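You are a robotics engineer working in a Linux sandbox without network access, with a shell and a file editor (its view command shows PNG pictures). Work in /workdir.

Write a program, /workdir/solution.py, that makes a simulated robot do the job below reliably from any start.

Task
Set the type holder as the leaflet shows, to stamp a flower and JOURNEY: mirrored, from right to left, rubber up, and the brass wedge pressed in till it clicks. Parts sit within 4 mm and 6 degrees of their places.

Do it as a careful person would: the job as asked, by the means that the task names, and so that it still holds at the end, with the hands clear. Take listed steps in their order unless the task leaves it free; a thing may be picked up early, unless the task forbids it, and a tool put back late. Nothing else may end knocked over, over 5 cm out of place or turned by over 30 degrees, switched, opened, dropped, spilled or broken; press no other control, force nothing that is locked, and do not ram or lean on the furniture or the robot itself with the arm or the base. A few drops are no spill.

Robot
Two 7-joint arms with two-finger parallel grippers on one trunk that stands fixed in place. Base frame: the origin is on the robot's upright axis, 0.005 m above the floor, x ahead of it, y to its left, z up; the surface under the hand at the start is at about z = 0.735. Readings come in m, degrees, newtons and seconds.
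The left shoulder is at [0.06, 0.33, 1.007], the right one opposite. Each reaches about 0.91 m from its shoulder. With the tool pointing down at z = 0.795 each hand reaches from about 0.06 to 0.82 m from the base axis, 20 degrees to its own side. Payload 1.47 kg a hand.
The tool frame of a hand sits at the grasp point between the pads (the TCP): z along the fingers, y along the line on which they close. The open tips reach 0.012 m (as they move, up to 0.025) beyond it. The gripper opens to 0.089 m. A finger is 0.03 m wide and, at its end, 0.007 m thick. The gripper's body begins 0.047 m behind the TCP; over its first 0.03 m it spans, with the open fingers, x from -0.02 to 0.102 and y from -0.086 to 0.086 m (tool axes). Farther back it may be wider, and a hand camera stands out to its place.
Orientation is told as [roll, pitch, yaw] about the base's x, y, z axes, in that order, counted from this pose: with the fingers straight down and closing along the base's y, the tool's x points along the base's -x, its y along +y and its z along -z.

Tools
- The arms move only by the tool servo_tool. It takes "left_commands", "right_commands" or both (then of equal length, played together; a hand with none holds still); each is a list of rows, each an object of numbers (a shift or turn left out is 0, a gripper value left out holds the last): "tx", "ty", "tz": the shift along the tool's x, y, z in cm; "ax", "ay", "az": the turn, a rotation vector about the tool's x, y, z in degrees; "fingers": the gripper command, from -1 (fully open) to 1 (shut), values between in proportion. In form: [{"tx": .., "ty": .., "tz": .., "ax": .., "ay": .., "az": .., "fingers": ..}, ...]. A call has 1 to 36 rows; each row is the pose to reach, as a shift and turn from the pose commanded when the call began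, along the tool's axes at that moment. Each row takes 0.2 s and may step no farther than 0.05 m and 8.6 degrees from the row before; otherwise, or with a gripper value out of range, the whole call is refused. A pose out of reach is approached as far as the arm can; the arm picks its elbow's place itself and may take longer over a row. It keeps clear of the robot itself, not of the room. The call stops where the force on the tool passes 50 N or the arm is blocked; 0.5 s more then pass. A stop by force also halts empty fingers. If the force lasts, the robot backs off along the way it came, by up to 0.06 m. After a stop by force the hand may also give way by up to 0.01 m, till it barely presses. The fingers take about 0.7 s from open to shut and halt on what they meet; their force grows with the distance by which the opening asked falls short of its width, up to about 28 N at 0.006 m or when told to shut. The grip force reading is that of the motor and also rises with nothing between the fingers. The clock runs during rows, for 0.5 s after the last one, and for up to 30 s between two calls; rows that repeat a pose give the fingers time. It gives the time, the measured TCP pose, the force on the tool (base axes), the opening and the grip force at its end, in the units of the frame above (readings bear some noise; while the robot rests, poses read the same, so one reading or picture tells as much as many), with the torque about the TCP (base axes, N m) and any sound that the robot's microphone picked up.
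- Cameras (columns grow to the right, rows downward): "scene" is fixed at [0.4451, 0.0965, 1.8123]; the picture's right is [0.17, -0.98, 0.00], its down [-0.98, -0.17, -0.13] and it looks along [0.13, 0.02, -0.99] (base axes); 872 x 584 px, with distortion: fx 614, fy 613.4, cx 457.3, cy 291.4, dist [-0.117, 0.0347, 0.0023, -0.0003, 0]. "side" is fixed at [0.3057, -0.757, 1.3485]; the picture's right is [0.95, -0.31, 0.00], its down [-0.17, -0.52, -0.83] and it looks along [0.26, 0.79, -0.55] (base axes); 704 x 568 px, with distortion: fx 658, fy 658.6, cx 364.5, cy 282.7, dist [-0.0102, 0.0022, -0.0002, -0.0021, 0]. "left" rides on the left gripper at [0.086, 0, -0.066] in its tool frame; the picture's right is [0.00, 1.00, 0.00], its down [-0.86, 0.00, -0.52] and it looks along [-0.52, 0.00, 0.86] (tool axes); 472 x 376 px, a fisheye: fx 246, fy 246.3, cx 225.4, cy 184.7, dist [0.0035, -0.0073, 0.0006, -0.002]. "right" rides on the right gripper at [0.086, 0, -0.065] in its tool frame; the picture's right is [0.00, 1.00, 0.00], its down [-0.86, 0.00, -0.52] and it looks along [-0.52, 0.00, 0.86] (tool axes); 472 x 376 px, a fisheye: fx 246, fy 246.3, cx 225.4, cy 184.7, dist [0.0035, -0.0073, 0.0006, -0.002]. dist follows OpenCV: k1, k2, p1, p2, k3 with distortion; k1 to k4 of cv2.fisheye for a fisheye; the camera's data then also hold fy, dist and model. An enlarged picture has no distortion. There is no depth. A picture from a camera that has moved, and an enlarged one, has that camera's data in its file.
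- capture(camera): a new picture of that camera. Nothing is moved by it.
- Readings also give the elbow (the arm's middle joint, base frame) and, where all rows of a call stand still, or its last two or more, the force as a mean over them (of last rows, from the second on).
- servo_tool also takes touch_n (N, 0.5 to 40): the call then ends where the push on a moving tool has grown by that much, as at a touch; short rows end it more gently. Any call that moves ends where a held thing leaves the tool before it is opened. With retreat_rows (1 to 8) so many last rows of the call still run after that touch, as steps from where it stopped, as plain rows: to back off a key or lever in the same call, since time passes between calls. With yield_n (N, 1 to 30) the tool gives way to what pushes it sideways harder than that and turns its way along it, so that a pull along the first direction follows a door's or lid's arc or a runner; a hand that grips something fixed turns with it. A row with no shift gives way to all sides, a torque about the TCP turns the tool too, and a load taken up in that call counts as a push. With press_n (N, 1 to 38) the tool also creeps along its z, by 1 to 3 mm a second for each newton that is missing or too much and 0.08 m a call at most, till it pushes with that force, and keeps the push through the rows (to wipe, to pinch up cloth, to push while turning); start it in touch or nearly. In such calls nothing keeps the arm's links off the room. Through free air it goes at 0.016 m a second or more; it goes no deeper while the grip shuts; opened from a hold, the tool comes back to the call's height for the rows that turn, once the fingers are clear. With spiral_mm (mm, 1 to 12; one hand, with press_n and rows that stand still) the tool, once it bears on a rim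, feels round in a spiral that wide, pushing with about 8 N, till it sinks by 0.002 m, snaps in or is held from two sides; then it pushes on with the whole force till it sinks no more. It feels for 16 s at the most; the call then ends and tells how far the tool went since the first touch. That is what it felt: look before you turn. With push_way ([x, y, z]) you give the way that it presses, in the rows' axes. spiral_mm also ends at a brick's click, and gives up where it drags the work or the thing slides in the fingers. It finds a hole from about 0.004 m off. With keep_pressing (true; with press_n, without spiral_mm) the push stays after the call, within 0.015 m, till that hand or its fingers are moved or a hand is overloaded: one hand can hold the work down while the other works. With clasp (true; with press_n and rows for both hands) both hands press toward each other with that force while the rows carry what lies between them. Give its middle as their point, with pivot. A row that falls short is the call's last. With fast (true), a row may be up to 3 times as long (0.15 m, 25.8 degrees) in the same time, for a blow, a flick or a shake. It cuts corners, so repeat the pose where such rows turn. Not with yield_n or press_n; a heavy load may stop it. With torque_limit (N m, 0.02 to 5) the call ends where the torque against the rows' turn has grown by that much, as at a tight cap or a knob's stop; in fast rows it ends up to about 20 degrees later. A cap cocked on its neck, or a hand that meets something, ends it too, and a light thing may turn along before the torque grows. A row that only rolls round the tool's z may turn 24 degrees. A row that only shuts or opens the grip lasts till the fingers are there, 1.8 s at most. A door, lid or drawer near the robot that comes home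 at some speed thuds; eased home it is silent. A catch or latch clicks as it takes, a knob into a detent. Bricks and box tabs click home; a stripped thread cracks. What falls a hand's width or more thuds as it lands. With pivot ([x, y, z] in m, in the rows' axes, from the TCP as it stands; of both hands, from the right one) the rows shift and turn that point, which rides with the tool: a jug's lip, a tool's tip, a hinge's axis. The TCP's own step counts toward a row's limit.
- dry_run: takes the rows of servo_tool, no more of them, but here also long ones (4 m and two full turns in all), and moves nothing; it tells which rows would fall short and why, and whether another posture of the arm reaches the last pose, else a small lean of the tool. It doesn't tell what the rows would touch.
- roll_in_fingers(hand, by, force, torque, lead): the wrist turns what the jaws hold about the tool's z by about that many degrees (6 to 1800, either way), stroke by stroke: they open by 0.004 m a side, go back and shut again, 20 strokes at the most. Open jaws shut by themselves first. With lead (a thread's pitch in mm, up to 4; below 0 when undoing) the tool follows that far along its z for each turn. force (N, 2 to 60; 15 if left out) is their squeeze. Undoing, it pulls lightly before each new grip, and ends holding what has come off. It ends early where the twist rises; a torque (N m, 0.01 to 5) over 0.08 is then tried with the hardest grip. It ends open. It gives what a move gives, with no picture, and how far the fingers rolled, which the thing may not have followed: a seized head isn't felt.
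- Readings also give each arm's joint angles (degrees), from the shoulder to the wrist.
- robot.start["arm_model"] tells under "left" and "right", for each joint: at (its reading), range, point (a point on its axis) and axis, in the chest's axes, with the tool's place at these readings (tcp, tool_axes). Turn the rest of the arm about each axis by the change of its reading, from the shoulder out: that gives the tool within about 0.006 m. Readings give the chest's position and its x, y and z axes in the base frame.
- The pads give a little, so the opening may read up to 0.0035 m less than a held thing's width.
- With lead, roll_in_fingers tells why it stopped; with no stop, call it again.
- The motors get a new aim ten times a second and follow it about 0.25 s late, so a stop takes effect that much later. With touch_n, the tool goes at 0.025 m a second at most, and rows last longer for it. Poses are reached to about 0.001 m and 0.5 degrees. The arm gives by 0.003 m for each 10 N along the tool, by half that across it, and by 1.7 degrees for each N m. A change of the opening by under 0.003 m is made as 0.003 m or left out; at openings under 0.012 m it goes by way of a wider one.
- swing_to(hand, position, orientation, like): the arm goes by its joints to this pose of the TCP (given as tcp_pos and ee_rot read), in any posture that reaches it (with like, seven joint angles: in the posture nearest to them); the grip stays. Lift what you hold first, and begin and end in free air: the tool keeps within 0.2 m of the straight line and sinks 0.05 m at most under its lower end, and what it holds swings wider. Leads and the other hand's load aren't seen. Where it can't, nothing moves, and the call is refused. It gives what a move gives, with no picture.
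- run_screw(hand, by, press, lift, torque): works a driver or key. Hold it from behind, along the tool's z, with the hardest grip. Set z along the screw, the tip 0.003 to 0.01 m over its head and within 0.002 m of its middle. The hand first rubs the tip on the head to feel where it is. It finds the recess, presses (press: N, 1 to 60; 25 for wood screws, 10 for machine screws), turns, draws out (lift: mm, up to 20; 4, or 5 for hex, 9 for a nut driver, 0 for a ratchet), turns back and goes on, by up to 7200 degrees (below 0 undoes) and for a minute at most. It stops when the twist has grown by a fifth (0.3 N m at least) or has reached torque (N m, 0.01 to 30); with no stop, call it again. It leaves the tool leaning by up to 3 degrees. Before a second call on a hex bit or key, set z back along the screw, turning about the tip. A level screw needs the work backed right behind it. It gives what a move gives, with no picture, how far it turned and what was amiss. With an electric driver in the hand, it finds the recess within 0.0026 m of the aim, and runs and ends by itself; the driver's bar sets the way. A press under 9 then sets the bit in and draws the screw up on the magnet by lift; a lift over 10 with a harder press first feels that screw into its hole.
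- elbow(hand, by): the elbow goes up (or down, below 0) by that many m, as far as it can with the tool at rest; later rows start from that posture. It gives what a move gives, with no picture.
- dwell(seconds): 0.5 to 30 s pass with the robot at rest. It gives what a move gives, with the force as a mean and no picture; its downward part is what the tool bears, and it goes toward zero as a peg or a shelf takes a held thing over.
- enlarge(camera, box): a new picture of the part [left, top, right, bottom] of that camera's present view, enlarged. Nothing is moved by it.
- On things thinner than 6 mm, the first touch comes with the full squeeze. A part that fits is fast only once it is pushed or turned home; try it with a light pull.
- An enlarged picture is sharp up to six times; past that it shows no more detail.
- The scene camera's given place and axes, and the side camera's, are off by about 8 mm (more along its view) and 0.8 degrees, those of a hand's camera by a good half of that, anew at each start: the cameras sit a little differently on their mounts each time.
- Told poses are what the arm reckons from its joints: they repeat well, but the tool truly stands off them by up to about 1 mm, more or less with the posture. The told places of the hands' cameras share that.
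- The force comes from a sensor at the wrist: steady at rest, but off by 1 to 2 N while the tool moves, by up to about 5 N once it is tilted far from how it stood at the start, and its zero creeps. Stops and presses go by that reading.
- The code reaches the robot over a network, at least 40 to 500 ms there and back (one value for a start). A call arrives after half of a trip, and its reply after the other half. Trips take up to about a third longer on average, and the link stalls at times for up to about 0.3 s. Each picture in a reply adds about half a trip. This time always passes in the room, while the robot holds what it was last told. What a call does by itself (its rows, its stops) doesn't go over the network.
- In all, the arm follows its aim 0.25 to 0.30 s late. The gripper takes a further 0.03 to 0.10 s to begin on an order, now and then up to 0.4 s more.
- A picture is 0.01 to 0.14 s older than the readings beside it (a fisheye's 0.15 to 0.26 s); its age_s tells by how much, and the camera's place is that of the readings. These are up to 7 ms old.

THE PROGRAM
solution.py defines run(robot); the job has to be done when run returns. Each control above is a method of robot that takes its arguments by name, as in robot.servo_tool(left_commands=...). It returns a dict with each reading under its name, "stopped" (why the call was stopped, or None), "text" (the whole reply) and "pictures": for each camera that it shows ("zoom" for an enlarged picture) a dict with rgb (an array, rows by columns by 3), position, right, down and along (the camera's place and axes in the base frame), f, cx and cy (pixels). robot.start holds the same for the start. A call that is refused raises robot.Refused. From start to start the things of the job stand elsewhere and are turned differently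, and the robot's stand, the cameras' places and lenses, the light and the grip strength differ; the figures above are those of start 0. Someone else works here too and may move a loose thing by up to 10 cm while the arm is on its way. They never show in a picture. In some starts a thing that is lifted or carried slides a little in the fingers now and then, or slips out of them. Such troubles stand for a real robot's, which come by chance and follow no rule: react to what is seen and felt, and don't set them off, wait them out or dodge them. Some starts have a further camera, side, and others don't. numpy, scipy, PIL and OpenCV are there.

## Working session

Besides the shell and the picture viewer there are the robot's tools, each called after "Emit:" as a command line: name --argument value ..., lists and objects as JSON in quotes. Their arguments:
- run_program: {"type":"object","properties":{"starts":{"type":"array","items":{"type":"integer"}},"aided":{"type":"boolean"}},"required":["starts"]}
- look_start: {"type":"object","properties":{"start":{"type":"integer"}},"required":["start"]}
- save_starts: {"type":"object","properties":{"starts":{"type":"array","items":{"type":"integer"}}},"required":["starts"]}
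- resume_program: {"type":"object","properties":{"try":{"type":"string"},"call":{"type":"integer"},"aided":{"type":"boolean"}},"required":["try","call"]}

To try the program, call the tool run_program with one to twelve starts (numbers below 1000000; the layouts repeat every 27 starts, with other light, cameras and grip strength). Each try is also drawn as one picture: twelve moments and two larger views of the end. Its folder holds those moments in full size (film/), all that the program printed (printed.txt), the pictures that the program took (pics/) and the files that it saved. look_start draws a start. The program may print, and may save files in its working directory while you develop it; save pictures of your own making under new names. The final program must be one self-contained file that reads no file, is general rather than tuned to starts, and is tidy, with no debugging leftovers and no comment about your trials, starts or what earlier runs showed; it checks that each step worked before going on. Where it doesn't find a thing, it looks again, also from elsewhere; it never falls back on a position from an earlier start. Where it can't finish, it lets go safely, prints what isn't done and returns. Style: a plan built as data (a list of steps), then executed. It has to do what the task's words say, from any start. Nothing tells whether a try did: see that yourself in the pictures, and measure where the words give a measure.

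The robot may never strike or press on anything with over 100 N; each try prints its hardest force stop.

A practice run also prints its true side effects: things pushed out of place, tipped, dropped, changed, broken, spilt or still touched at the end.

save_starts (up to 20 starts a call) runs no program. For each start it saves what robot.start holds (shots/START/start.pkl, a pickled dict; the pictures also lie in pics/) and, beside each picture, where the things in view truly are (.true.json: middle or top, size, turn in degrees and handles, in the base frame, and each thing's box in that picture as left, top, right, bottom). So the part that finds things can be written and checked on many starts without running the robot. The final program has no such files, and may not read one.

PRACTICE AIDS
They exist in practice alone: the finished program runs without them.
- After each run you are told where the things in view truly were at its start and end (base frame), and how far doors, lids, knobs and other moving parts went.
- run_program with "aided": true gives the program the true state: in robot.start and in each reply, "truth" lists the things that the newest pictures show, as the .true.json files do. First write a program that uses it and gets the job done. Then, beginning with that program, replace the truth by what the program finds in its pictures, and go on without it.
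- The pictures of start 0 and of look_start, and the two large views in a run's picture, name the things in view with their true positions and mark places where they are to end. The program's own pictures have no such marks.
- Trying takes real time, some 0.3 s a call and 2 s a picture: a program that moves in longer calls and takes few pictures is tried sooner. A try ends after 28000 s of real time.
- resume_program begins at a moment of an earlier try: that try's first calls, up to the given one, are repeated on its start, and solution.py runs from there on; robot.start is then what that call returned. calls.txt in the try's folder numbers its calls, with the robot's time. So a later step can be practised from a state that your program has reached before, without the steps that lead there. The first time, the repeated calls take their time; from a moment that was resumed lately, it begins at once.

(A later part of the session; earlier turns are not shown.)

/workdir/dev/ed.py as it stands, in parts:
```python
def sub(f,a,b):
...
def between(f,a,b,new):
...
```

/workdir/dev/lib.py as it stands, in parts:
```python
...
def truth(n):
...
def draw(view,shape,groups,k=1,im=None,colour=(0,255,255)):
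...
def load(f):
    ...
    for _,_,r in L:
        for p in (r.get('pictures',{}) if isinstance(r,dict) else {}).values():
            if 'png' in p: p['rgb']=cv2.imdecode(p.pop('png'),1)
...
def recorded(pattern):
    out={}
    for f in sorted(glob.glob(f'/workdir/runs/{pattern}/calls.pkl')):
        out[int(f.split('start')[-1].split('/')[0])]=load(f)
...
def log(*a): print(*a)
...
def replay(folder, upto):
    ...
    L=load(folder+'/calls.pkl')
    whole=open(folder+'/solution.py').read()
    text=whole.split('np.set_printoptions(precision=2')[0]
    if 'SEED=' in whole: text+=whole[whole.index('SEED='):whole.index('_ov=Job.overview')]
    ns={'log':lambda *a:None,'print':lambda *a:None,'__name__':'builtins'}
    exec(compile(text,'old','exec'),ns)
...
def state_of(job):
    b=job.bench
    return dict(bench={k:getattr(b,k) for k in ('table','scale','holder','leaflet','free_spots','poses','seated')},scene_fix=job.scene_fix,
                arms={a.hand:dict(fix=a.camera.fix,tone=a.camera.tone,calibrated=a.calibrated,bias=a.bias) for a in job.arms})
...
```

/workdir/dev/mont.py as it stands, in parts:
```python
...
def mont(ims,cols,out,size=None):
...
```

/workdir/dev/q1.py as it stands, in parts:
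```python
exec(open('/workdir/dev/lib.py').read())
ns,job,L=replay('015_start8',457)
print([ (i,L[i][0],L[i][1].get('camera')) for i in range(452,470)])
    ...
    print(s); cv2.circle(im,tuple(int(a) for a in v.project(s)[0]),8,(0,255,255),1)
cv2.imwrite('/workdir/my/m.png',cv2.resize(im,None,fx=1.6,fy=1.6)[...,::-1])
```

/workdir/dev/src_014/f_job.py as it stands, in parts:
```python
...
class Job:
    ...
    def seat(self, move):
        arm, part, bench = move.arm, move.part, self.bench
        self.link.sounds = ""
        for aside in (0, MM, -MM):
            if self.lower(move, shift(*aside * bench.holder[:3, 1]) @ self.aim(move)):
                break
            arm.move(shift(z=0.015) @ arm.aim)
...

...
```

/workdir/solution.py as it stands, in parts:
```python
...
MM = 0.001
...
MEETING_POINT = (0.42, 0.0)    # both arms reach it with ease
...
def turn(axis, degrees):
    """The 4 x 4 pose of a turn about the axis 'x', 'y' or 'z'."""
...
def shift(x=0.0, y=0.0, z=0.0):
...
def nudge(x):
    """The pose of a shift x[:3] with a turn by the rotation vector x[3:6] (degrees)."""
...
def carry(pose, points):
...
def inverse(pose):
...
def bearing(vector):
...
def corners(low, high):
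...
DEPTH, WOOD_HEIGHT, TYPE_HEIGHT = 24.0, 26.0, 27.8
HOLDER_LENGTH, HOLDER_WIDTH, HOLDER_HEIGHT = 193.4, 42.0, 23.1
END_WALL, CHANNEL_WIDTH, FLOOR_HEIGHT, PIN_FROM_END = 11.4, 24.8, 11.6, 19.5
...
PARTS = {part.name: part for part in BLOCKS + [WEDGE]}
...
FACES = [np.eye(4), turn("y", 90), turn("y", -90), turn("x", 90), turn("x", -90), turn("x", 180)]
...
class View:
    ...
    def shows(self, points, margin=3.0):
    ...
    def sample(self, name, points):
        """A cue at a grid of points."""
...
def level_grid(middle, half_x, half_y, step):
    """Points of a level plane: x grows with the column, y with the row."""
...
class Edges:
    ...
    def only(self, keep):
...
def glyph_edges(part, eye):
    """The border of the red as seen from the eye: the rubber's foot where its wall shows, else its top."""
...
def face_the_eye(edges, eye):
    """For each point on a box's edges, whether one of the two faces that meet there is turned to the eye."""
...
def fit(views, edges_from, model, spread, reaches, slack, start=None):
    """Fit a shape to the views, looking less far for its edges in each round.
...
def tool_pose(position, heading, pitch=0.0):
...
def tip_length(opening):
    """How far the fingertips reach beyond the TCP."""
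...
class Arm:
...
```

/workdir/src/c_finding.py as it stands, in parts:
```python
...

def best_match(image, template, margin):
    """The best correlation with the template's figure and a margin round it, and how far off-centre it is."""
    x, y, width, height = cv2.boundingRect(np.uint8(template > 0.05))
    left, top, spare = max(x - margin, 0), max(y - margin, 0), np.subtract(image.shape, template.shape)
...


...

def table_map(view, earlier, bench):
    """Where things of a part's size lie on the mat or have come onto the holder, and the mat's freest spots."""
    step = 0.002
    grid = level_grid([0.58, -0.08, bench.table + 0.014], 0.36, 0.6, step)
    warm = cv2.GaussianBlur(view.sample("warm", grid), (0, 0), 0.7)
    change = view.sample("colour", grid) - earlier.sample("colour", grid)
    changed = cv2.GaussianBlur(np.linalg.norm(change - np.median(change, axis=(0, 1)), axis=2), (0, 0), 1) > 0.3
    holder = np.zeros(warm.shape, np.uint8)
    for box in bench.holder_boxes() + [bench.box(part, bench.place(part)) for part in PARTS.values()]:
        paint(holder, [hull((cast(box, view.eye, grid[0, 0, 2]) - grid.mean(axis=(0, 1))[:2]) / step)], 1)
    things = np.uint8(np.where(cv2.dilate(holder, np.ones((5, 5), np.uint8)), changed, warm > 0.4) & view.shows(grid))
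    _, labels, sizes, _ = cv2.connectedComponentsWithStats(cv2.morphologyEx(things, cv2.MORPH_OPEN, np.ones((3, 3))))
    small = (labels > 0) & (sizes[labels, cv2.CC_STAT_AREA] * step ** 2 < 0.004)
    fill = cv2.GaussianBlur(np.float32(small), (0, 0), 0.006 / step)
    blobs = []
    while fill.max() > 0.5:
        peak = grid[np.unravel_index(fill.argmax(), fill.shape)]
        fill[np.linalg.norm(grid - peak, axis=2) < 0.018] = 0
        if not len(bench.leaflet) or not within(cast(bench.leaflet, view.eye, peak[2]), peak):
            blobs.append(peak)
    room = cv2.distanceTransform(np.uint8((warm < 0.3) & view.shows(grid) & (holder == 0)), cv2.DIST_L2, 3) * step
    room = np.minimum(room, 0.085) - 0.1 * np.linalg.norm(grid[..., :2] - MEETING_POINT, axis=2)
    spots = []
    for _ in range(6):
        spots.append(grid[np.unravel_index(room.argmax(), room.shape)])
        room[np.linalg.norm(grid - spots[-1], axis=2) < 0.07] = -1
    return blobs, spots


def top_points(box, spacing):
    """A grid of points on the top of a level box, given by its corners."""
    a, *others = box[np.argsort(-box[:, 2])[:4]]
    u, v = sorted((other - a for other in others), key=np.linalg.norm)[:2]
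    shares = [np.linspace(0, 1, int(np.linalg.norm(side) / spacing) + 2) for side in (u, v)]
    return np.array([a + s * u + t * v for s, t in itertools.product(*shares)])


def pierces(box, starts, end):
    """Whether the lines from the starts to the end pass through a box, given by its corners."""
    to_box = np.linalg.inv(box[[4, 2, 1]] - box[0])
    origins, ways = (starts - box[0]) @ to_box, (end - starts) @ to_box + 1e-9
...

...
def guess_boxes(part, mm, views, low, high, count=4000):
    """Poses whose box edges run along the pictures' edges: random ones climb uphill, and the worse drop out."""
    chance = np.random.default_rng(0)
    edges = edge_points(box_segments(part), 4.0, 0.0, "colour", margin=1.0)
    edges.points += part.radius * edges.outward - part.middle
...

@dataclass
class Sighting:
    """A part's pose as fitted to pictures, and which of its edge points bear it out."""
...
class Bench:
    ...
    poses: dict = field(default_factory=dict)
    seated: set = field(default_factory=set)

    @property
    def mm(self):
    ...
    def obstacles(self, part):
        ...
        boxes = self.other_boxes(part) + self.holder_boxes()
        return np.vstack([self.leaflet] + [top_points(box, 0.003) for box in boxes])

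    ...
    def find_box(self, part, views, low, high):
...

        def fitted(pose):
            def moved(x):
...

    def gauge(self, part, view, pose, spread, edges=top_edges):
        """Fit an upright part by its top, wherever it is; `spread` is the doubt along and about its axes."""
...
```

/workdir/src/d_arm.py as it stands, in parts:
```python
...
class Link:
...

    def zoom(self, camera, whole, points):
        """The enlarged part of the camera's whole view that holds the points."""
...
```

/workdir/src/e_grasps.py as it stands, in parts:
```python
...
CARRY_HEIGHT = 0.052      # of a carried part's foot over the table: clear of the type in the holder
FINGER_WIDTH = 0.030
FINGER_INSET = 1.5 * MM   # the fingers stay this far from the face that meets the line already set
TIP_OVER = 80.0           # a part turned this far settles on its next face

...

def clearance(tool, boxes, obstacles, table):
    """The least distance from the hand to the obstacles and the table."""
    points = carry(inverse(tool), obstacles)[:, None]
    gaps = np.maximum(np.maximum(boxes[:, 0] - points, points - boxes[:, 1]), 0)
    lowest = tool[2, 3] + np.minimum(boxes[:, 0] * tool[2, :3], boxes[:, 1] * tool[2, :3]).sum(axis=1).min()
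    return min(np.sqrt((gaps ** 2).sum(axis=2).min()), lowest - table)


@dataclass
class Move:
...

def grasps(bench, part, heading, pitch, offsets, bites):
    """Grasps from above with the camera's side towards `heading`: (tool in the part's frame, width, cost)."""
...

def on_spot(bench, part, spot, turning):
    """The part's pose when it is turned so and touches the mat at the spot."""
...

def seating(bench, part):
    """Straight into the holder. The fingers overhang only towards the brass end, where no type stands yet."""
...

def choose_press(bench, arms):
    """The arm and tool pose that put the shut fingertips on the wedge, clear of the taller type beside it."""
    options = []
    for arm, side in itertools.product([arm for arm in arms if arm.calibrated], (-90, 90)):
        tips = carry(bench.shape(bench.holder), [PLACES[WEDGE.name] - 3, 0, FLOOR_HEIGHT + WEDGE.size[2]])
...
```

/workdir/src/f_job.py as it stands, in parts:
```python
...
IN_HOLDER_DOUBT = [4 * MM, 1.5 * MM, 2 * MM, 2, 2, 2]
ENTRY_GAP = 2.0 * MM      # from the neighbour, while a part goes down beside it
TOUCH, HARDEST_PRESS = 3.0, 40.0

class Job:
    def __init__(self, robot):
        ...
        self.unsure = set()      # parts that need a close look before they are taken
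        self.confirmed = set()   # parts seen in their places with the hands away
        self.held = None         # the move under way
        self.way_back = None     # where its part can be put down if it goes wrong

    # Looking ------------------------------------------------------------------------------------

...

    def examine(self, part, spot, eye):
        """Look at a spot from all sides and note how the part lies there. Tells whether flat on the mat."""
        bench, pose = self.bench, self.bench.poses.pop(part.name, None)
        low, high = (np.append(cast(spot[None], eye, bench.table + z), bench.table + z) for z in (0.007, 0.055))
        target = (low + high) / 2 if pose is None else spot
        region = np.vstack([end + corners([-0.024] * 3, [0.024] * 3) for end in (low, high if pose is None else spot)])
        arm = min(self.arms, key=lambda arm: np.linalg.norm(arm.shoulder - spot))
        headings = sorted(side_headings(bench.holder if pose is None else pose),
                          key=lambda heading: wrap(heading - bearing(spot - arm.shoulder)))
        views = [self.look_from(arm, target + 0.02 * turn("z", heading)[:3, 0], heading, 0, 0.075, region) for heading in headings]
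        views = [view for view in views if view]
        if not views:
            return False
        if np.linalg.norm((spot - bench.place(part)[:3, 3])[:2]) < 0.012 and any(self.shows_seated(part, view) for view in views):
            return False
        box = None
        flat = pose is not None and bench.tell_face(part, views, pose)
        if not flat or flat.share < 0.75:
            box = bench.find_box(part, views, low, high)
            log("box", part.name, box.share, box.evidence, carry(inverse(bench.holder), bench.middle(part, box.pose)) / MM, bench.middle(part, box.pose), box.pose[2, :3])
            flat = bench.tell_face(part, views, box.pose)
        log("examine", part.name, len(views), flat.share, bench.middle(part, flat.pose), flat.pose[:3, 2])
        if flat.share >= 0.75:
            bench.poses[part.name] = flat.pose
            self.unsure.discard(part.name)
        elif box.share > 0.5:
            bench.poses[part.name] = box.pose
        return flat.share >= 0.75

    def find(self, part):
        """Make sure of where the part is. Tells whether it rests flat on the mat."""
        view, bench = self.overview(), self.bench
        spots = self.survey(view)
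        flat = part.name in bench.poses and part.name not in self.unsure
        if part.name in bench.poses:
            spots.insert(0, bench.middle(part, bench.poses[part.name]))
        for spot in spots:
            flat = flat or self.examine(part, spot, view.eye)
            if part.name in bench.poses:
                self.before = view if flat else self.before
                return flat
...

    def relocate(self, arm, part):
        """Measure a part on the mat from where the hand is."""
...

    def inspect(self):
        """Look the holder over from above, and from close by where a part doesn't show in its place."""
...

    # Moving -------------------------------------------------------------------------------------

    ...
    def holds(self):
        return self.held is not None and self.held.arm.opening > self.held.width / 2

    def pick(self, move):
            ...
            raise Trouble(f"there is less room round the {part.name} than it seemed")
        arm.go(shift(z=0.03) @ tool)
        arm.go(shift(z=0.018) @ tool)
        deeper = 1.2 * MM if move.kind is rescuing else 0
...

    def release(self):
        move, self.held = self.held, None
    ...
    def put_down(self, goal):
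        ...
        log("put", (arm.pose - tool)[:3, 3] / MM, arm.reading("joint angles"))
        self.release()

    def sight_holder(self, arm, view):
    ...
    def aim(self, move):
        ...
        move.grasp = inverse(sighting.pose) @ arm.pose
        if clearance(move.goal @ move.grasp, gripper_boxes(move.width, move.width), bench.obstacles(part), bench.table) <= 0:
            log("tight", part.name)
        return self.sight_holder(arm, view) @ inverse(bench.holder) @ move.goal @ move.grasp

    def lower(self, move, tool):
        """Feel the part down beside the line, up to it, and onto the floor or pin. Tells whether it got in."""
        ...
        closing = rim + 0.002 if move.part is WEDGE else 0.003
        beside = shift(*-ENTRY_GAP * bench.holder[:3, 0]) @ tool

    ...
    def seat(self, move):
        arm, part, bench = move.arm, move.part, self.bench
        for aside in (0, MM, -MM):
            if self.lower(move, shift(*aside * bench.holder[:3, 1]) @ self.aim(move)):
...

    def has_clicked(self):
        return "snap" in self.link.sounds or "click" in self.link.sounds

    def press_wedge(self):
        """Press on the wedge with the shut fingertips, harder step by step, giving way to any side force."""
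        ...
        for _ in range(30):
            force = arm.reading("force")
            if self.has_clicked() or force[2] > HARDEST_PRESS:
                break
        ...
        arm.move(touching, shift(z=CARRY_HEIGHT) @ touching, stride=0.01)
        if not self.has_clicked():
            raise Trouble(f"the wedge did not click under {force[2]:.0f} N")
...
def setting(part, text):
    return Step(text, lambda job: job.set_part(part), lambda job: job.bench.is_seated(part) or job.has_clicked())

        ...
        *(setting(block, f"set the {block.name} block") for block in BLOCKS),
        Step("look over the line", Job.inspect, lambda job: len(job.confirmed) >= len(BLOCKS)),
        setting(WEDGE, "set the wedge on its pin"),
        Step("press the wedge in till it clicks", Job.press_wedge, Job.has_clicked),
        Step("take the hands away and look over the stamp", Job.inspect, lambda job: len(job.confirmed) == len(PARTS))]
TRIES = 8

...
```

```bash
cd /workdir && grep -h "heard" runs/01[345]*/log.txt | sed 's/^\[[0-9]*\] //' | sort | uniq -c; grep -h "inspect" runs/01[34]*/log.txt | awk '{print $3, $4}' | sort -k2 -n | head -12; grep -h "lost\|##" runs/01[34]*/log.txt | cut -c1-110 | head -60
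```

```text
      6 heard snap
wedge 0.689
wedge 0.770
wedge 0.865
wedge 0.932
Y 0.984
E 1.000
E 1.000
E 1.000
E 1.000
E 1.000
E 1.000
E 1.000
[300] ## set the wedge on its pin: the left hand fell 39 mm short (stopped in row 10 (left hand): the held thi
[302] ## Traceback (most recent call last):
[302] ## real 307 cpu 11
[286] ## Done.
[286] ## real 322 cpu 10
[244] ## set the Y block: the Y does not sit in its place
[267] ## set the Y block: the Y does not sit in its place
[290] ## set the Y block: the Y does not sit in its place
[313] ## set the Y block: the Y does not sit in its place
[313] ## Not done: set the Y block; set the wedge on its pin; press the wedge in; take the hands away
[313] ## real 326 cpu 10
[327] ## Done.
[327] ## real 364 cpu 15
[136] lost O [ 0.5926 -0.0023  0.8281] [26.45 -2.24 92.74]
[136] ## set the O block: the O is not in the fingers
[198] lost R [0.5952 0.0358 0.8274] [-11.62   0.85  92.04]
[198] ## set the R block: the R is not in the fingers
[204] ## set the R block: the R was not found
[208] ## set the R block: the R was not found
[212] ## set the R block: the R was not found
[216] ## set the R block: the R was not found
[220] ## set the R block: the R was not found
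[222] ## Not done: set the R block; set the N block; set the E block; set the Y block; look over the line; set
[222] ## real 227 cpu 12
[3] ## Traceback (most recent call last):
[3] ## real 6 cpu 0
[311] ## Done.
[311] ## real 336 cpu 11
[245] lost Y [0.5332 0.0112 0.7735] [-118.7   -98.35   40.05]
[245] ## set the Y block: the Y is not in the fingers
[373] ## Done.
[373] ## real 406 cpu 14
[44] lost flower [ 0.4866 -0.0202  0.8272] [ -81.4  -122.43   92.58]
[44] ## set the flower block: the flower is not in the fingers
[58] lost flower [ 0.4926 -0.0117  0.7753] [ -90.34 -117.12   40.68]
[58] ## set the flower block: the flower is not in the fingers
[81] lost flower [ 0.5959 -0.176   0.8287] [65.34 -1.24 94.08]
[81] ## set the flower block: the flower is not in the fingers
[88] ## set the flower block: the flower was not found
[93] ## set the flower block: the flower was not found
[98] ## set the flower block: the flower was not found
[100] ## Not done: set the flower block; set the J block; set the O block; set the U block; set the R block; s
[100] ## real 98 cpu 7
[336] ## Done.
[336] ## real 388 cpu 15
[233] ## set the wedge on its pin: no camera can be brought to the wedge
[236] ## set the wedge on its pin: no camera can be brought to the wedge
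[239] ## set the wedge on its pin: no camera can be brought to the wedge
[242] ## set the wedge on its pin: no camera can be brought to the wedge
[245] ## set the wedge on its pin: no camera can be brought to the wedge
[248] ## set the wedge on its pin: no camera can be brought to the wedge
[250] ## Not done: set the wedge on its pin; press the wedge in till it clicks; take the hands away and look o
[250] ## real 270 cpu 12
[314] ## Done.
[314] ## real 352 cpu 11
```

```bash
cd /workdir && cp -r src dev/src_015 && cat > dev/e1.py <<'E'
exec(open('/workdir/dev/ed.py').read())
# ---- finding
between('c_finding.py','def table_map(','def pierces(','''def table_map(view, earlier, bench):
    """Where things of a part's size lie on the mat or have come onto the holder, and the mat's freest spots."""
    step = 0.002
    grid = level_grid([0.58, -0.08, bench.table + 0.014], 0.36, 0.6, step)
    warm, red = (cv2.GaussianBlur(view.sample(cue, grid), (0, 0), 0.7) for cue in ("warm", "red"))
    bare = np.uint8((warm < 0.3) & (np.abs(red) < 0.12) & view.shows(grid))
    _, labels, sizes, _ = cv2.connectedComponentsWithStats(cv2.erode(bare, np.ones((5, 5), np.uint8)))
    mat = np.argwhere(labels == 1 + sizes[1:, cv2.CC_STAT_AREA].argmax())[:, ::-1]
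    mat = cv2.fillConvexPoly(np.zeros_like(bare), np.int32(hull(mat)), 1)
    holder = np.zeros_like(bare)
    for box in bench.holder_boxes() + [bench.box(part, bench.place(part)) for part in PARTS.values()]:
        paint(holder, [hull((cast(box, view.eye, grid[0, 0, 2]) - grid.mean(axis=(0, 1))[:2]) / step)], 1)
    change = view.sample("colour", grid) - earlier.sample("colour", grid)
    changed = cv2.GaussianBlur(np.linalg.norm(change - np.median(change, axis=(0, 1)), axis=2), (0, 0), 1) > 0.3
    things = np.where(cv2.dilate(holder, np.ones((5, 5), np.uint8)), changed, warm > 0.4) * mat
    _, labels, sizes, _ = cv2.connectedComponentsWithStats(cv2.morphologyEx(things, cv2.MORPH_OPEN, np.ones((3, 3))))
    small = (labels > 0) & (sizes[labels, cv2.CC_STAT_AREA] * step ** 2 < 0.004)
    fill = cv2.GaussianBlur(np.float32(small), (0, 0), 0.006 / step)
    new, old = [], []
    while fill.max() > 0.5:
        index = np.unravel_index(fill.argmax(), fill.shape)
        fill[np.linalg.norm(grid - grid[index], axis=2) < 0.018] = 0
        if not len(bench.leaflet) or not within(cast(bench.leaflet, view.eye, grid[index][2]), grid[index]):
            (new if changed[index] else old).append(grid[index])
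    room = cv2.distanceTransform(((warm < 0.3) & (holder == 0)) * mat, cv2.DIST_L2, 3) * step
    room = np.minimum(room, 0.085) - 0.1 * np.linalg.norm(grid[..., :2] - MEETING_POINT, axis=2)
    spots = []
    for _ in range(6):
        spots.append(grid[np.unravel_index(room.argmax(), room.shape)])
        room[np.linalg.norm(grid - spots[-1], axis=2) < 0.07] = -1
    return new + old, spots


def surface_points(box, spacing):
    """A grid of points on the faces of a box, given by its corners."""
    sides = box[[4, 2, 1]] - box[0]
    shares = [np.linspace(0, 1, int(length / spacing) + 2) for length in np.linalg.norm(sides, axis=1)]
    shares = np.stack(np.meshgrid(*shares), axis=-1).reshape(-1, 3)
    return box[0] + shares[(shares % 1 == 0).any(axis=1)] @ sides


''')
sub('c_finding.py','top_points(box, 0.003)','surface_points(box, 0.003)')
sub('c_finding.py','    chance = np.random.default_rng(0)\n','')
t=open('/workdir/src/c_finding.py').read().replace('chance.','CHANCE.'); open('/workdir/src/c_finding.py','w').write(t)
sub('c_finding.py','''-----

def best_match(''','''-----

CHANCE = np.random.default_rng(0)


def best_match(''')
between('c_finding.py','        def fitted(pose):','    def gauge(','''        def fitted(pose, with_glyph):
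            def moved(x):
                return self.turned(part, pose, nudge(x))

            def edges_from(eye):
                groups = [edges.only(face_the_eye(edges, eye))] + ([glyph_edges(part, eye)] if with_glyph else [])
                shape = self.shape(pose)
                return [group.only(~blocked(carry(shape, group.points), carry(shape, eye))) for group in groups]

            x, borne_out = fit(views, edges_from, lambda x: self.shape(moved(x)), [2 * MM] * 3 + [6] * 3, (1.5, 1, 1), 0.25)
            points = carry(self.shape(moved(x)), edges.points)
            buried = blocked(points, points) | (points[:, 2] < self.table - 2 * MM)
            return Sighting(moved(x), np.append(borne_out, np.zeros(buried.sum() * len(views), bool)))

        box = best_of(fitted(pose, False) for pose in guess_boxes(part, self.mm, views, low, high))
        core = shift(z=WOOD_HEIGHT / 2 * self.mm)
        poses = [box.pose @ core @ face @ turn("z", way) @ inverse(core) for face in FACES for way in range(0, 360, 90)]
        return best_of(fitted(pose, True) for pose in poses) if part.glyph else box

''')
sub('c_finding.py','''@dataclass
class Bench:''','''def best_of(sightings):
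    return max(sightings, key=lambda sighting: sighting.evidence)


@dataclass
class Bench:''')
sub('c_finding.py','''    seated: set = field(default_factory=set)
''','''    seated: set = field(default_factory=set)
    failed_grasps: list = field(default_factory=list)
''')
# ---- grasps
between('e_grasps.py','def clearance(','@dataclass','''def clearance(tool, boxes, obstacles, table):
    """The least distance from the hand to the obstacles and the table."""
    points = carry(inverse(tool), obstacles).T.copy()
    gaps = [((points - np.clip(points, low[:, None], high[:, None])) ** 2).sum(axis=0).min(initial=1) for low, high in boxes]
    lowest = tool[2, 3] + np.minimum(boxes[:, 0] * tool[2, :3], boxes[:, 1] * tool[2, :3]).sum(axis=1).min()
    return min(np.sqrt(min(gaps)), lowest - table)


''')
between('e_grasps.py','def grasps(','def on_spot(','''def grasps(bench, part, heading, pitch, offsets, bites, by_faces=True):
    """Grasps from above with the camera's side towards `heading`: (tool in the part's frame, width, cost).

    The fingers meet two faces squarely, or else shut level on whichever edges stand out. The tips reach
    `bites` (mm) beyond where the contact begins; `offsets` (mm) shift them along their own width.
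    """
    pose = bench.poses[part.name]
    closing = turn("z", heading)[:3, 1]
    if by_faces:
        closing = max([*pose[:3, :3].T, *-pose[:3, :3].T], key=closing.dot)
    frame = shift(*bench.middle(part, pose)) @ turn("z", bearing(closing) - 90) @ turn("x", np.degrees(np.arcsin(closing[2])))
    _, y, z = carry(inverse(frame), bench.box(part, pose)).T
    width, top = np.ptp(y), min(z[side * y > y.max() - MM].max() for side in (-1, 1))
    for offset, bite in itertools.product(offsets, bites):
        if top - bite * MM < z.max() - MM:
            tool = frame @ tool_pose([offset * MM, 0, top - bite * MM], 0, pitch) @ shift(z=-tip_length(width))
            yield inverse(pose) @ tool, width, (bites[0] - bite) / 2


''')
between('e_grasps.py','def seating(','def choose_press(','''# The kinds of move. Each yields (grasp, width, the part's possible goals, cost).

def seating(bench, part):
    """Straight into the holder. The fingers overhang only towards the brass end, where no type stands yet."""
    pose, full = bench.poses[part.name], min(12.0, FLOOR_HEIGHT + part.size[2] - HOLDER_HEIGHT - 2.5) * bench.scale
    overhang = FINGER_WIDTH / 2 + FINGER_INSET - part.size[0] / 2 * bench.scale
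    for alike, side in itertools.product(part.alike, (-1, 1)):
        heading = bearing(side * (pose @ turn("z", alike))[:3, 0])
        for grasp, width, cost in grasps(bench, part, heading, 0, [-side * overhang], [full, 7]):
            yield grasp, width, [bench.place(part) @ turn("z", -alike)], cost


def tipping(bench, part):
    """A quarter turn about the fingers' closing line, which brings the part's top nearer to straight up."""
    pose = bench.poses[part.name]
    for heading, pitch in itertools.product(side_headings(pose), (-20, -12)):
        if turn("z", heading)[:3, 0] @ pose[:3, 2] > 0.9 or pose[2, 2] < -0.9:
            goals = [on_spot(bench, part, spot, turn("z", way) @ turn("y", -TIP_OVER) @ turn("z", -heading))
                     for spot in bench.free_spots for way in (-90, 90)]
            for grasp, width, cost in grasps(bench, part, heading, pitch, [6, 10], [12, 9, 7]):
                yield grasp, width, goals, cost + (pitch + 20) / 4


def to_free_spot(bench, part, headings, pitches, bites, by_faces):
    pose = bench.poses[part.name]
    spots = [spot for spot in bench.free_spots if np.linalg.norm((spot - pose[:3, 3])[:2]) > 0.04][:2]
    for heading in headings:
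        goals = [on_spot(bench, part, spot, turn("z", way - heading)) for spot in spots for way in (-90, 0, 90)]
        for pitch, offset in itertools.product(pitches, (0, -6, 6, -11, 11, -15, 15)):
            for grasp, width, cost in grasps(bench, part, heading, pitch, [offset], bites, by_faces):
                yield grasp, width, goals, cost + abs(pitch) / 10 + (offset / 10) ** 2 + 2 * (not by_faces)


def shifting(bench, part):
    """To a free spot, lying as it does now. The tool may lean to reach farther."""
    return to_free_spot(bench, part, side_headings(bench.poses[part.name]), (0, 15, 28, 40), (11, 6.5), True)


def rescuing(bench, part):
    """To a free spot from wherever it fell, by as little as sticks out."""
    headings, bites = side_headings(bench.poses[part.name]), (14, 11, 8, 6, 4, 2.5, 1.4, 0, -1.5, -3, -5, -7, -10)
    yield from to_free_spot(bench, part, headings, (0, -15, 15, 30), bites, True)
    yield from to_free_spot(bench, part, [*headings, *side_headings(bench.holder)], (0,), bites, False)


def choose_move(bench, arms, part, kinds):
    """The best move of the first kind that can be made without touching anything else, or None."""
    pose, obstacles = bench.poses[part.name], bench.obstacles(part)

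    def room(tool, width, play):
        return clearance(tool, gripper_boxes(width, width + play), obstacles, bench.table)

    for kind in kinds:
        best = None
        for grasp, width, goals, cost in sorted(kind(bench, part), key=lambda option: option[-1]):
            tool = pose @ grasp
            cost += sum(4 for failed in bench.failed_grasps
                        if abs(failed[:3, 1] @ tool[:3, 1]) > 0.96 and np.linalg.norm((failed - tool)[:3, 3]) < 0.025)
            if best and best.cost < cost or room(tool, width, FINGER_PLAYS[0]) < 1.2 * MM:
                continue
            leeway, play = max((round(min(play / 2 - MM, room(tool, width, play), 5 * MM) / MM, 1), play) for play in FINGER_PLAYS)
            cost += (5 - leeway) * (0.3 if kind is rescuing else 1) + 0.3 * (FINGER_PLAYS[-1] - play) / MM
            for arm, goal in itertools.product(arms, goals):
                ends = [tool, goal @ grasp]
                total = cost + sum(arm.strain(end) for end in ends) + 5 * np.linalg.norm(goal[:2, 3] - MEETING_POINT)
                if ((not best or total < best.cost) and arm.reaches(*ends, *(shift(z=CARRY_HEIGHT) @ end for end in ends))
                        and (kind is seating or room(goal @ grasp, width, play) > MM)):
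                    best = Move(kind, arm, part, grasp, width, width + play, goal, total)
        if best:
            return best
    return None


''')
sub('e_grasps.py','''FINGER_WIDTH = 0.030
FINGER_INSET = 1.5 * MM   # the fingers stay this far from the face that meets the line already set
''','''FINGER_WIDTH = 30.0       # mm
FINGER_INSET = 1.5        # mm; the fingers stay this far from the face that meets the line already set
FINGER_PLAYS = (7 * MM, 10.5 * MM, 14 * MM)   # how much wider than the part the fingers may open
''')
sub('e_grasps.py','itertools.product([arm for arm in arms if arm.calibrated], (-90, 90))','itertools.product(arms, (-90, 90))')
E
python3 dev/e1.py && cat > dev/q2.py <<'E'
exec(open('/workdir/dev/lib.py').read())
# cache the box cases of the drop runs
cases=[]
for run in ('015_start8','015_start10'):
    folder=glob.glob(f'/workdir/runs/{run}')[0]
    import builtins
    L=load(folder+'/calls.pkl')
    whole=open(folder+'/solution.py').read()
    text=whole.split('np.set_printoptions(precision=2')[0]+whole[whole.index('SEED='):whole.index('_ov=Job.overview')]
    ns={'log':lambda *a:None,'print':lambda *a:None,'__name__':'builtins'}
    exec(compile(text,'old','exec'),ns)
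    class R:
        class Refused(Exception): pass
        start=L[0][2]; i=0
        def __getattr__(s,name):
            def f(**k):
                s.i+=1
                if s.i>(512 if run.endswith('8') else 850): raise StopReplay
                assert L[s.i][0]==name
                return L[s.i][2]
            return f
    r=R(); fb=ns['Bench'].find_box
    def spy(b,part,views,low,high):
        s=fb(b,part,views,low,high)
        cases.append(dict(run=run,call=r.i,part=part.name,bench={k:(getattr(b,k).copy() if hasattr(getattr(b,k),'copy') else getattr(b,k)) for k in ('table','scale','holder','leaflet','free_spots','poses','seated')},
            views=[({**v.picture,'rgb':cv2.imencode('.jpg',v.picture['rgb'],[1,97])[1]},v.fix.copy(),v.tone,v.told) for v in views],low=low,high=high,pose=s.pose,
            start={k:v for k,v in L[0][2].items() if k not in('pictures','truth')}|{'pictures':{h:{**L[0][2]['pictures'][h],'rgb':None} for h in('left','right')}}))
        return s
    ns['Bench'].find_box=spy
    try: ns['run'](r)
    except StopReplay: pass
pickle.dump(cases,open('/workdir/dev/cases015.pkl','wb')); print(len(cases))
E
time python3 dev/q2.py; ls -la dev/cases015.pkl
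```

```text
16
-rw-r--r-- 1 agent agent 3538626 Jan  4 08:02 dev/cases015.pkl
real	2m56.496s
user	2m55.095s
sys	0m1.575s
```

```bash
cd /workdir && cat >> dev/lib.py <<'E'
def case_of(c):
    b=Bench(**c['bench']); views=[]
    for pic,fix,tone,told in c['views']:
        v=View({**pic,'rgb':cv2.imdecode(pic['rgb'],1)},fix,tone); v.told=told; views.append(v)
    class Rb: start=c['start']
    link=Link(Rb); return b,views,[Arm(link,'right'),Arm(link,'left')],PARTS[c['part']]
E
cat > dev/q3.py <<'E'
exec(open('/workdir/dev/lib.py').read())
ims=[]
for c in pickle.load(open('/workdir/dev/cases015.pkl','rb')):
    b,views,arms,part=case_of(c)
    t=time.time(); s=b.find_box(part,views,c['low'],c['high']); t1=time.time()
    b.poses[part.name]=s.pose
    m=choose_move(b,arms,part,[rescuing]) if s.share>0.6 else None
    print(c['run'][4:],c['call'],part.name,round(s.share,2),s.evidence,(carry(inverse(b.holder),b.middle(part,s.pose))/MM).round(1),s.pose[2,:3].round(2),'t',round(t1-t,1),round(time.time()-t1,1),end=' ')
    if m:
        tool=inverse(b.holder)@s.pose@m.grasp
        print(m.arm.hand,round(m.cost,1),round(m.width/MM),round(m.opening/MM),'y',tool[:3,1].round(2),'z',tool[:3,2].round(2),'tip',(carry(tool,[0,0,tip_length(m.width)])/MM).round())
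    else: print()
    if s.share>0.6 and c['call'] in (116,173,286,403,710,821):
        for v in views[:3]:
            eye=carry(inverse(b.shape(s.pose)),v.eye); e=edge_points(box_segments(part),1.5,part.radius,'colour',1.0)
            ims.append(draw(v,b.shape(s.pose),[e.only(face_the_eye(e,eye)),glyph_edges(part,eye)]))
mont(ims,6,'/workdir/my/m.png',300)
E
python3 dev/q3.py
```

```text
start8 105 flower 0.38 -107 [-191.6 -349.2   24.8] [ 0.02  0.07 -1.  ] t 5.2 0.0 
start8 116 flower 0.87 305 [66.1  1.4 28.5] [ 0.83 -0.56 -0.  ] t 4.0 0.1 right 0.2 28 42 y [ 1.   -0.02  0.  ] z [ 0. -0. -1.] tip [66.  1. 31.]
start8 478 U 0.5 -1 [-188.9 -348.3   18.5] [ 0.06 -0.07 -1.  ] t 4.9 0.0 
start8 491 U 0.37 -114 [-212.1 -346.    11. ] [-0.02  0.01 -1.  ] t 5.0 0.0 
start8 504 U 0.38 -99 [-177.7 -345.9   11. ] [-0.03 -0.01 -1.  ] t 4.7 0.0 
start8 511 U 0.56 27 [-193.2 -363.1   41.7] [0.05 1.   0.  ] t 2.5 0.0 
start10 173 J 0.86 341 [50.4  0.5 29.7] [ 0.01 -0.8   0.6 ] t 3.4 0.2 right 4.8 15 29 y [1.   0.07 0.01] z [ 0.01  0.   -1.  ] tip [50.  0. 42.]
start10 286 O 0.87 394 [15.8 -2.4 29. ] [ 0.69 -0.72  0.  ] t 4.9 0.1 right 1.5 28 39 y [ 1.   -0.01 -0.  ] z [-0.  0. -1.] tip [16. -2. 32.]
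start10 403 U 0.91 421 [-5.3  0.2 27.7] [ 0.8  0.6 -0. ] t 5.0 0.2 left 3.1 28 35 y [ 0.99 -0.12  0.  ] z [ 0. -0. -1.] tip [-5.  0. 29.]
start10 431 U 0.89 403 [-5.3  0.1 27.5] [ 0.8  0.6 -0. ] t 5.5 0.2 left 3.2 28 35 y [ 0.99 -0.12  0.  ] z [ 0. -0. -1.] tip [-5.  0. 29.]
start10 459 U 0.89 399 [-5.3  0.1 27.6] [ 0.8  0.6 -0. ] t 5.2 0.2 left 3.1 28 35 y [ 0.99 -0.12  0.  ] z [ 0. -0. -1.] tip [-5.  0. 29.]
start10 487 U 0.88 363 [-5.1  0.5 27.7] [ 0.8   0.61 -0.  ] t 5.3 0.2 left 3.1 28 35 y [ 0.99 -0.12  0.  ] z [ 0. -0. -1.] tip [-5.  0. 29.]
start10 515 U 0.88 389 [-5.   0.5 27.7] [ 0.8  0.6 -0. ] t 4.8 0.2 left 3.2 28 35 y [ 0.99 -0.12  0.  ] z [ 0. -0. -1.] tip [-5.  1. 29.]
start10 710 N 0.94 423 [-51.4  -1.9  28.3] [ 0.79 -0.62 -0.  ] t 4.8 0.1 right 1.6 28 39 y [1. 0. 0.] z [ 0.  0. -1.] tip [-51.  -2.  30.]
start10 821 E 0.84 375 [-67.4   1.3  27.8] [ 0.84 -0.5   0.19] t 4.7 0.6 right 8.2 29 43 y [0.12 0.99 0.  ] z [ 0. -0. -1.] tip [-67.   1.  26.]
start10 848 E 0.86 389 [-67.4   1.1  27.7] [ 0.83 -0.52  0.18] t 4.8 0.6 right 8.2 29 43 y [ 0.11  0.99 -0.  ] z [ 0. -0. -1.] tip [-67.   1.  26.]
```

View /workdir/my/m.png

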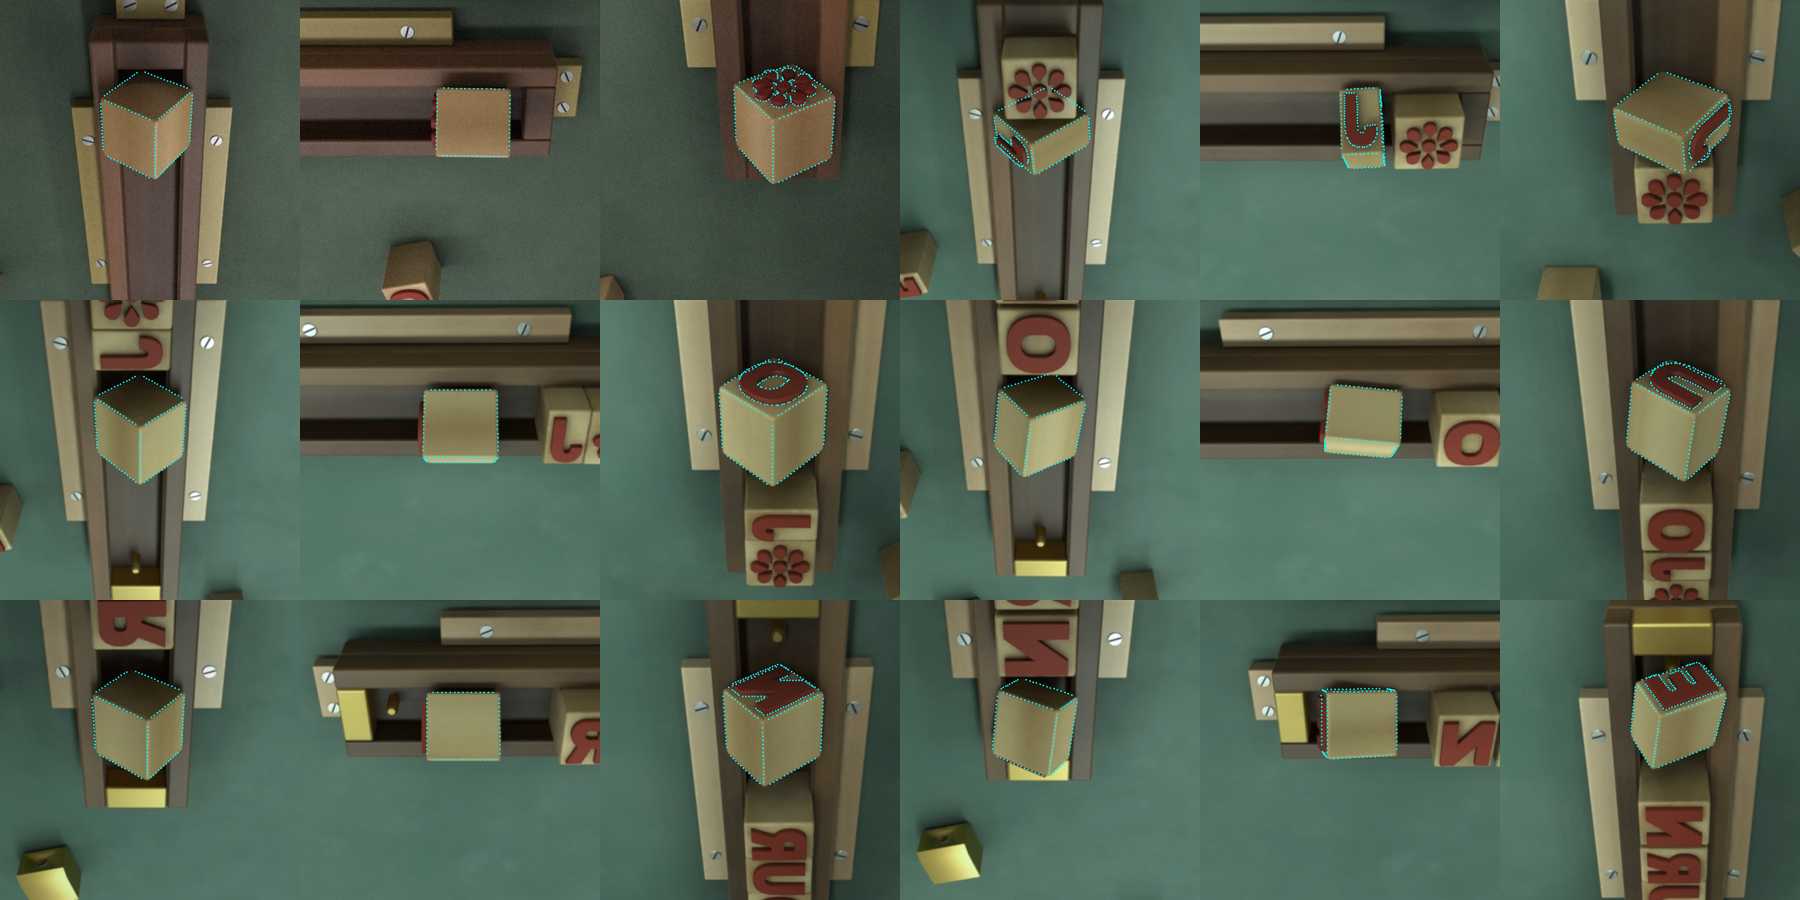

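```bash
cd /workdir && cat > dev/e2.py <<'E'
exec(open('/workdir/dev/ed.py').read())
between('f_job.py','    def examine(','    def relocate(','''    def examine(self, part, spot, eye):
        """Look at a spot from all sides and note what lies there, and how. Tells whether it is the part, flat on the mat."""
        bench, pose = self.bench, self.bench.poses.pop(part.name, None)
        low, high = (np.append(cast(spot[None], eye, bench.table + z), bench.table + z) for z in (0.007, 0.055))
        middles = [low, high] if pose is None else [spot]
        near_place = np.linalg.norm((spot - bench.place(part)[:3, 3])[:2]) < 0.025
        middles += [bench.middle(part, bench.place(part))] if near_place else []
        region = np.vstack([middle + corners([-0.024] * 3, [0.024] * 3) for middle in middles])
        arm = min(self.arms, key=lambda arm: np.linalg.norm(arm.shoulder - spot))
        headings = sorted(side_headings(bench.holder if pose is None else pose),
                          key=lambda heading: wrap(heading - bearing(spot - arm.shoulder)))
        views = [self.look_from(arm, region.mean(axis=0) + 0.02 * turn("z", heading)[:3, 0], heading, 0, 0.075, region)
                 for heading in headings]
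        views = [view for view in views if view]
        if not views or near_place and any(self.shows_seated(part, view) for view in views):
            return False
        if pose is not None and self.shows_flat(part, views, pose):
            return True
        box = bench.find_box(part, views, low, high)
        log("box", part.name, box.share, box.evidence, carry(inverse(bench.holder), bench.middle(part, box.pose)) / MM, bench.middle(part, box.pose), box.pose[2, :3])
        if box.share > 0.45 and bench.box(part, box.pose)[:, 2].min() < bench.table + 0.004:
            for suspect in sorted(PARTS.values(), key=lambda other: (other is not part, other.name in bench.poses)):
                if self.shows_flat(suspect, views, box.pose):
                    return suspect is part
        if box.share > 0.62:
            bench.poses[part.name] = box.pose
        return False

    def shows_flat(self, part, views, box):
        """Whether the views show the part flat on the mat, lying about as the box does; if so, its pose is noted."""
        sighting = self.bench.tell_face(part, views, box)
        log("examine", part.name, len(views), sighting.share, self.bench.middle(part, sighting.pose), sighting.pose[:3, 2])
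        if sighting.share > 0.75:
            self.bench.poses[part.name] = sighting.pose
            self.bench.seated.discard(part.name)
            self.unsure.discard(part.name)
        return sighting.share > 0.75

    def find(self, part):
        """Make sure of where the part is. Tells whether it is flat on the mat; then the line is checked, too."""
        view, bench = self.overview(), self.bench
        spots = self.survey(view)
        flat = part.name in bench.poses and part.name not in self.unsure
        if part.name in bench.poses:
            spots.insert(0, bench.middle(part, bench.poses[part.name]))
        for spot in spots + [bench.middle(part, bench.place(part))]:
            flat = flat or self.examine(part, spot, view.eye)
            if flat:
                self.inspect([other for other in BLOCKS if bench.is_seated(other)])
                self.before = view
            if part.name in bench.poses:
                return flat
        raise Trouble(f"the {part.name} was not found")

''')
between('f_job.py','    def inspect(','    # Moving ---','''    def inspect(self, parts):
        """Check that the parts sit in their places: from above, and from close by where one doesn't show so."""
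        self.park()
        bench, close = self.bench, self.holder_close_up(self.before)
        for part in parts:
            sighting = bench.gauge(part, close, bench.place(part), [2 * MM, MM, 0.1 * MM, 0.1, 0.1, 3])
            log("inspect", part.name, sighting.share, motion(inverse(bench.place(part)) @ sighting.pose)[[0, 1, 5]] * [1e3, 1e3, 1])
            if sighting.share < 0.5 or not bench.is_place(part, sighting.pose):
                bench.seated.discard(part.name)
                self.unsure.add(part.name)
                self.examine(part, bench.middle(part, bench.place(part)), close.eye)
                self.park()
                if not bench.is_seated(part):
                    raise Trouble(f"the {part.name} does not show in its place")

    def inspect_stamp(self):
        self.inspect(PARTS.values())
        self.inspected = True

''')
sub('f_job.py','''        self.confirmed = set()   # parts seen in their places with the hands away
''','')
sub('f_job.py','''        self.way_back = None     # where its part can be put down if it goes wrong
''','''        self.way_back = None     # where its part can be put down if it goes wrong
        self.clicked = self.inspected = False
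''')
sub('f_job.py','self.held.arm.opening > self.held.width / 2','self.held.arm.opening > 0.006')
between('f_job.py','        arm.go(shift(z=0.03) @ tool)\n','    def release(','''        back = unit(UP - tool[2, 1] * tool[:3, 1])   # upwards, but square to the line on which the fingers close
        arm.go(shift(*0.032 * back) @ tool)
        arm.go(shift(*0.02 * back) @ tool)
        bench.failed_grasps.append(tool)
        deeper = 1.2 * MM if move.kind is rescuing else 0
        if arm.move(shift(*-deeper * back) @ tool, stride=0.003, touch_n=TOUCH)["stopped"] and arm.pose[2, 3] > tool[2, 3] + 2 * MM:
            log("met", (inverse(tool) @ arm.pose)[:3, 3] / MM)
            raise Trouble(f"a finger met something beside the {part.name}")
        arm.grip(0.0)
        log("grip", part.name, arm.hand, arm.opening / MM, move.width / MM, (inverse(tool) @ arm.pose)[:3, 3] / MM, arm.reading("force"), arm.reading("joint angles"))
        self.held, self.way_back = move, move.goal if move.kind is rescuing else pose
        move.grasp = inverse(pose) @ arm.pose
        if not self.holds():
            raise Trouble(f"the fingers shut without the {part.name} between them")
        arm.go(shift(z=0.004) @ arm.aim, shift(z=CARRY_HEIGHT) @ arm.aim, stride=0.02)
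        bench.failed_grasps.clear()

''')
sub('f_job.py','ENTRY_GAP = 2.0 * MM      # from the neighbour, while a part goes down beside it\n','''# Ways into the channel, tried in turn: the gap kept from the neighbour on the way down, and a shift across.
ENTRIES = [(3.5 * MM, 0.0), (5 * MM, MM), (5 * MM, -MM)]
''')
sub('f_job.py','def lower(self, move, tool):','def lower(self, move, tool, gap):')
sub('f_job.py','-ENTRY_GAP * bench','-gap * bench')
sub('f_job.py','''        if clearance(move.goal @ move.grasp, gripper_boxes(move.width, move.width), bench.obstacles(part), bench.table) <= 0:
            log("tight", part.name)
''','')
between('f_job.py','        for aside in (0, MM, -MM):','                break','''        self.link.sounds = ""
        for gap, aside in ENTRIES:
            if self.lower(move, shift(*aside * bench.holder[:3, 1]) @ self.aim(move), gap):
''')
sub('f_job.py','''        self.release()
        if not self.shows_seated''','''        self.clicked = part is WEDGE and self.link.heard_click()
        self.release()
        if not self.shows_seated''')
sub('f_job.py','''    def has_clicked(self):
        return "snap" in self.link.sounds or "click" in self.link.sounds

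''','')
sub('d_arm.py','''    def zoom(self''','''    def heard_click(self):
        return "snap" in self.sounds or "click" in self.sounds

    def zoom(self''')
sub('f_job.py','''            force = arm.reading("force")
            if self.has_clicked() or''','''            force, self.clicked = arm.reading("force"), self.link.heard_click()
            if self.clicked or''')
sub('f_job.py','if not self.has_clicked():','if not self.clicked:')
sub('f_job.py','or job.has_clicked())','or job.clicked)')
between('f_job.py','        Step("look over the line"','TRIES = 8','''        setting(WEDGE, "set the wedge on its pin"),
        Step("press the wedge in till it clicks", Job.press_wedge, lambda job: job.clicked),
        Step("take the hands away and look over the stamp", Job.inspect_stamp, lambda job: job.inspected)]
''')
E
python3 dev/e2.py && cat > dev/q4.py <<'E'
exec(open('/workdir/dev/lib.py').read())
ims=[]
for n in range(20):
    st=pickle.load(open(f'/workdir/shots/{n}/start.pkl','rb')); T=truth(n); pic=st['pictures']['scene']
    b=Bench(0.74); v=View(pic,np.eye(4),mat_tone(pic,level_grid([0.55,0,0.74],0.2,0.35,0.004)))
    h=T['holder']; b.holder=shift(*(h.get('centre') or h.get('middle'))[:2],0.74)@turn('z',h['yaw']); b.leaflet=leaflet_points(v,0.74)
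    sp,free=table_map(v,v,b); im=pic['rgb'].copy()
    for s in sp: cv2.circle(im,tuple(int(a) for a in v.project(s)[0]),10,(0,255,255),2)
    for s in free: cv2.circle(im,tuple(int(a) for a in v.project(s)[0]),5,(255,0,255),-1)
    ims.append(im); print(n,len(sp),end='; ')
mont(ims,5,'/workdir/my/m.png',380)
E
python3 dev/q4.py
```

```text
0 9; 1 61; 2 19; 3 23; 4 19; Traceback (most recent call last):
  File "/workdir/dev/q4.py", line 6, in <module>
    h=T['holder']; b.holder=shift(*(h.get('centre') or h.get('middle'))[:2],0.74)@turn('z',h['yaw']); b.leaflet=leaflet_points(v,0.74)
      ~^^^^^^^^^^
KeyError: 'holder'
```

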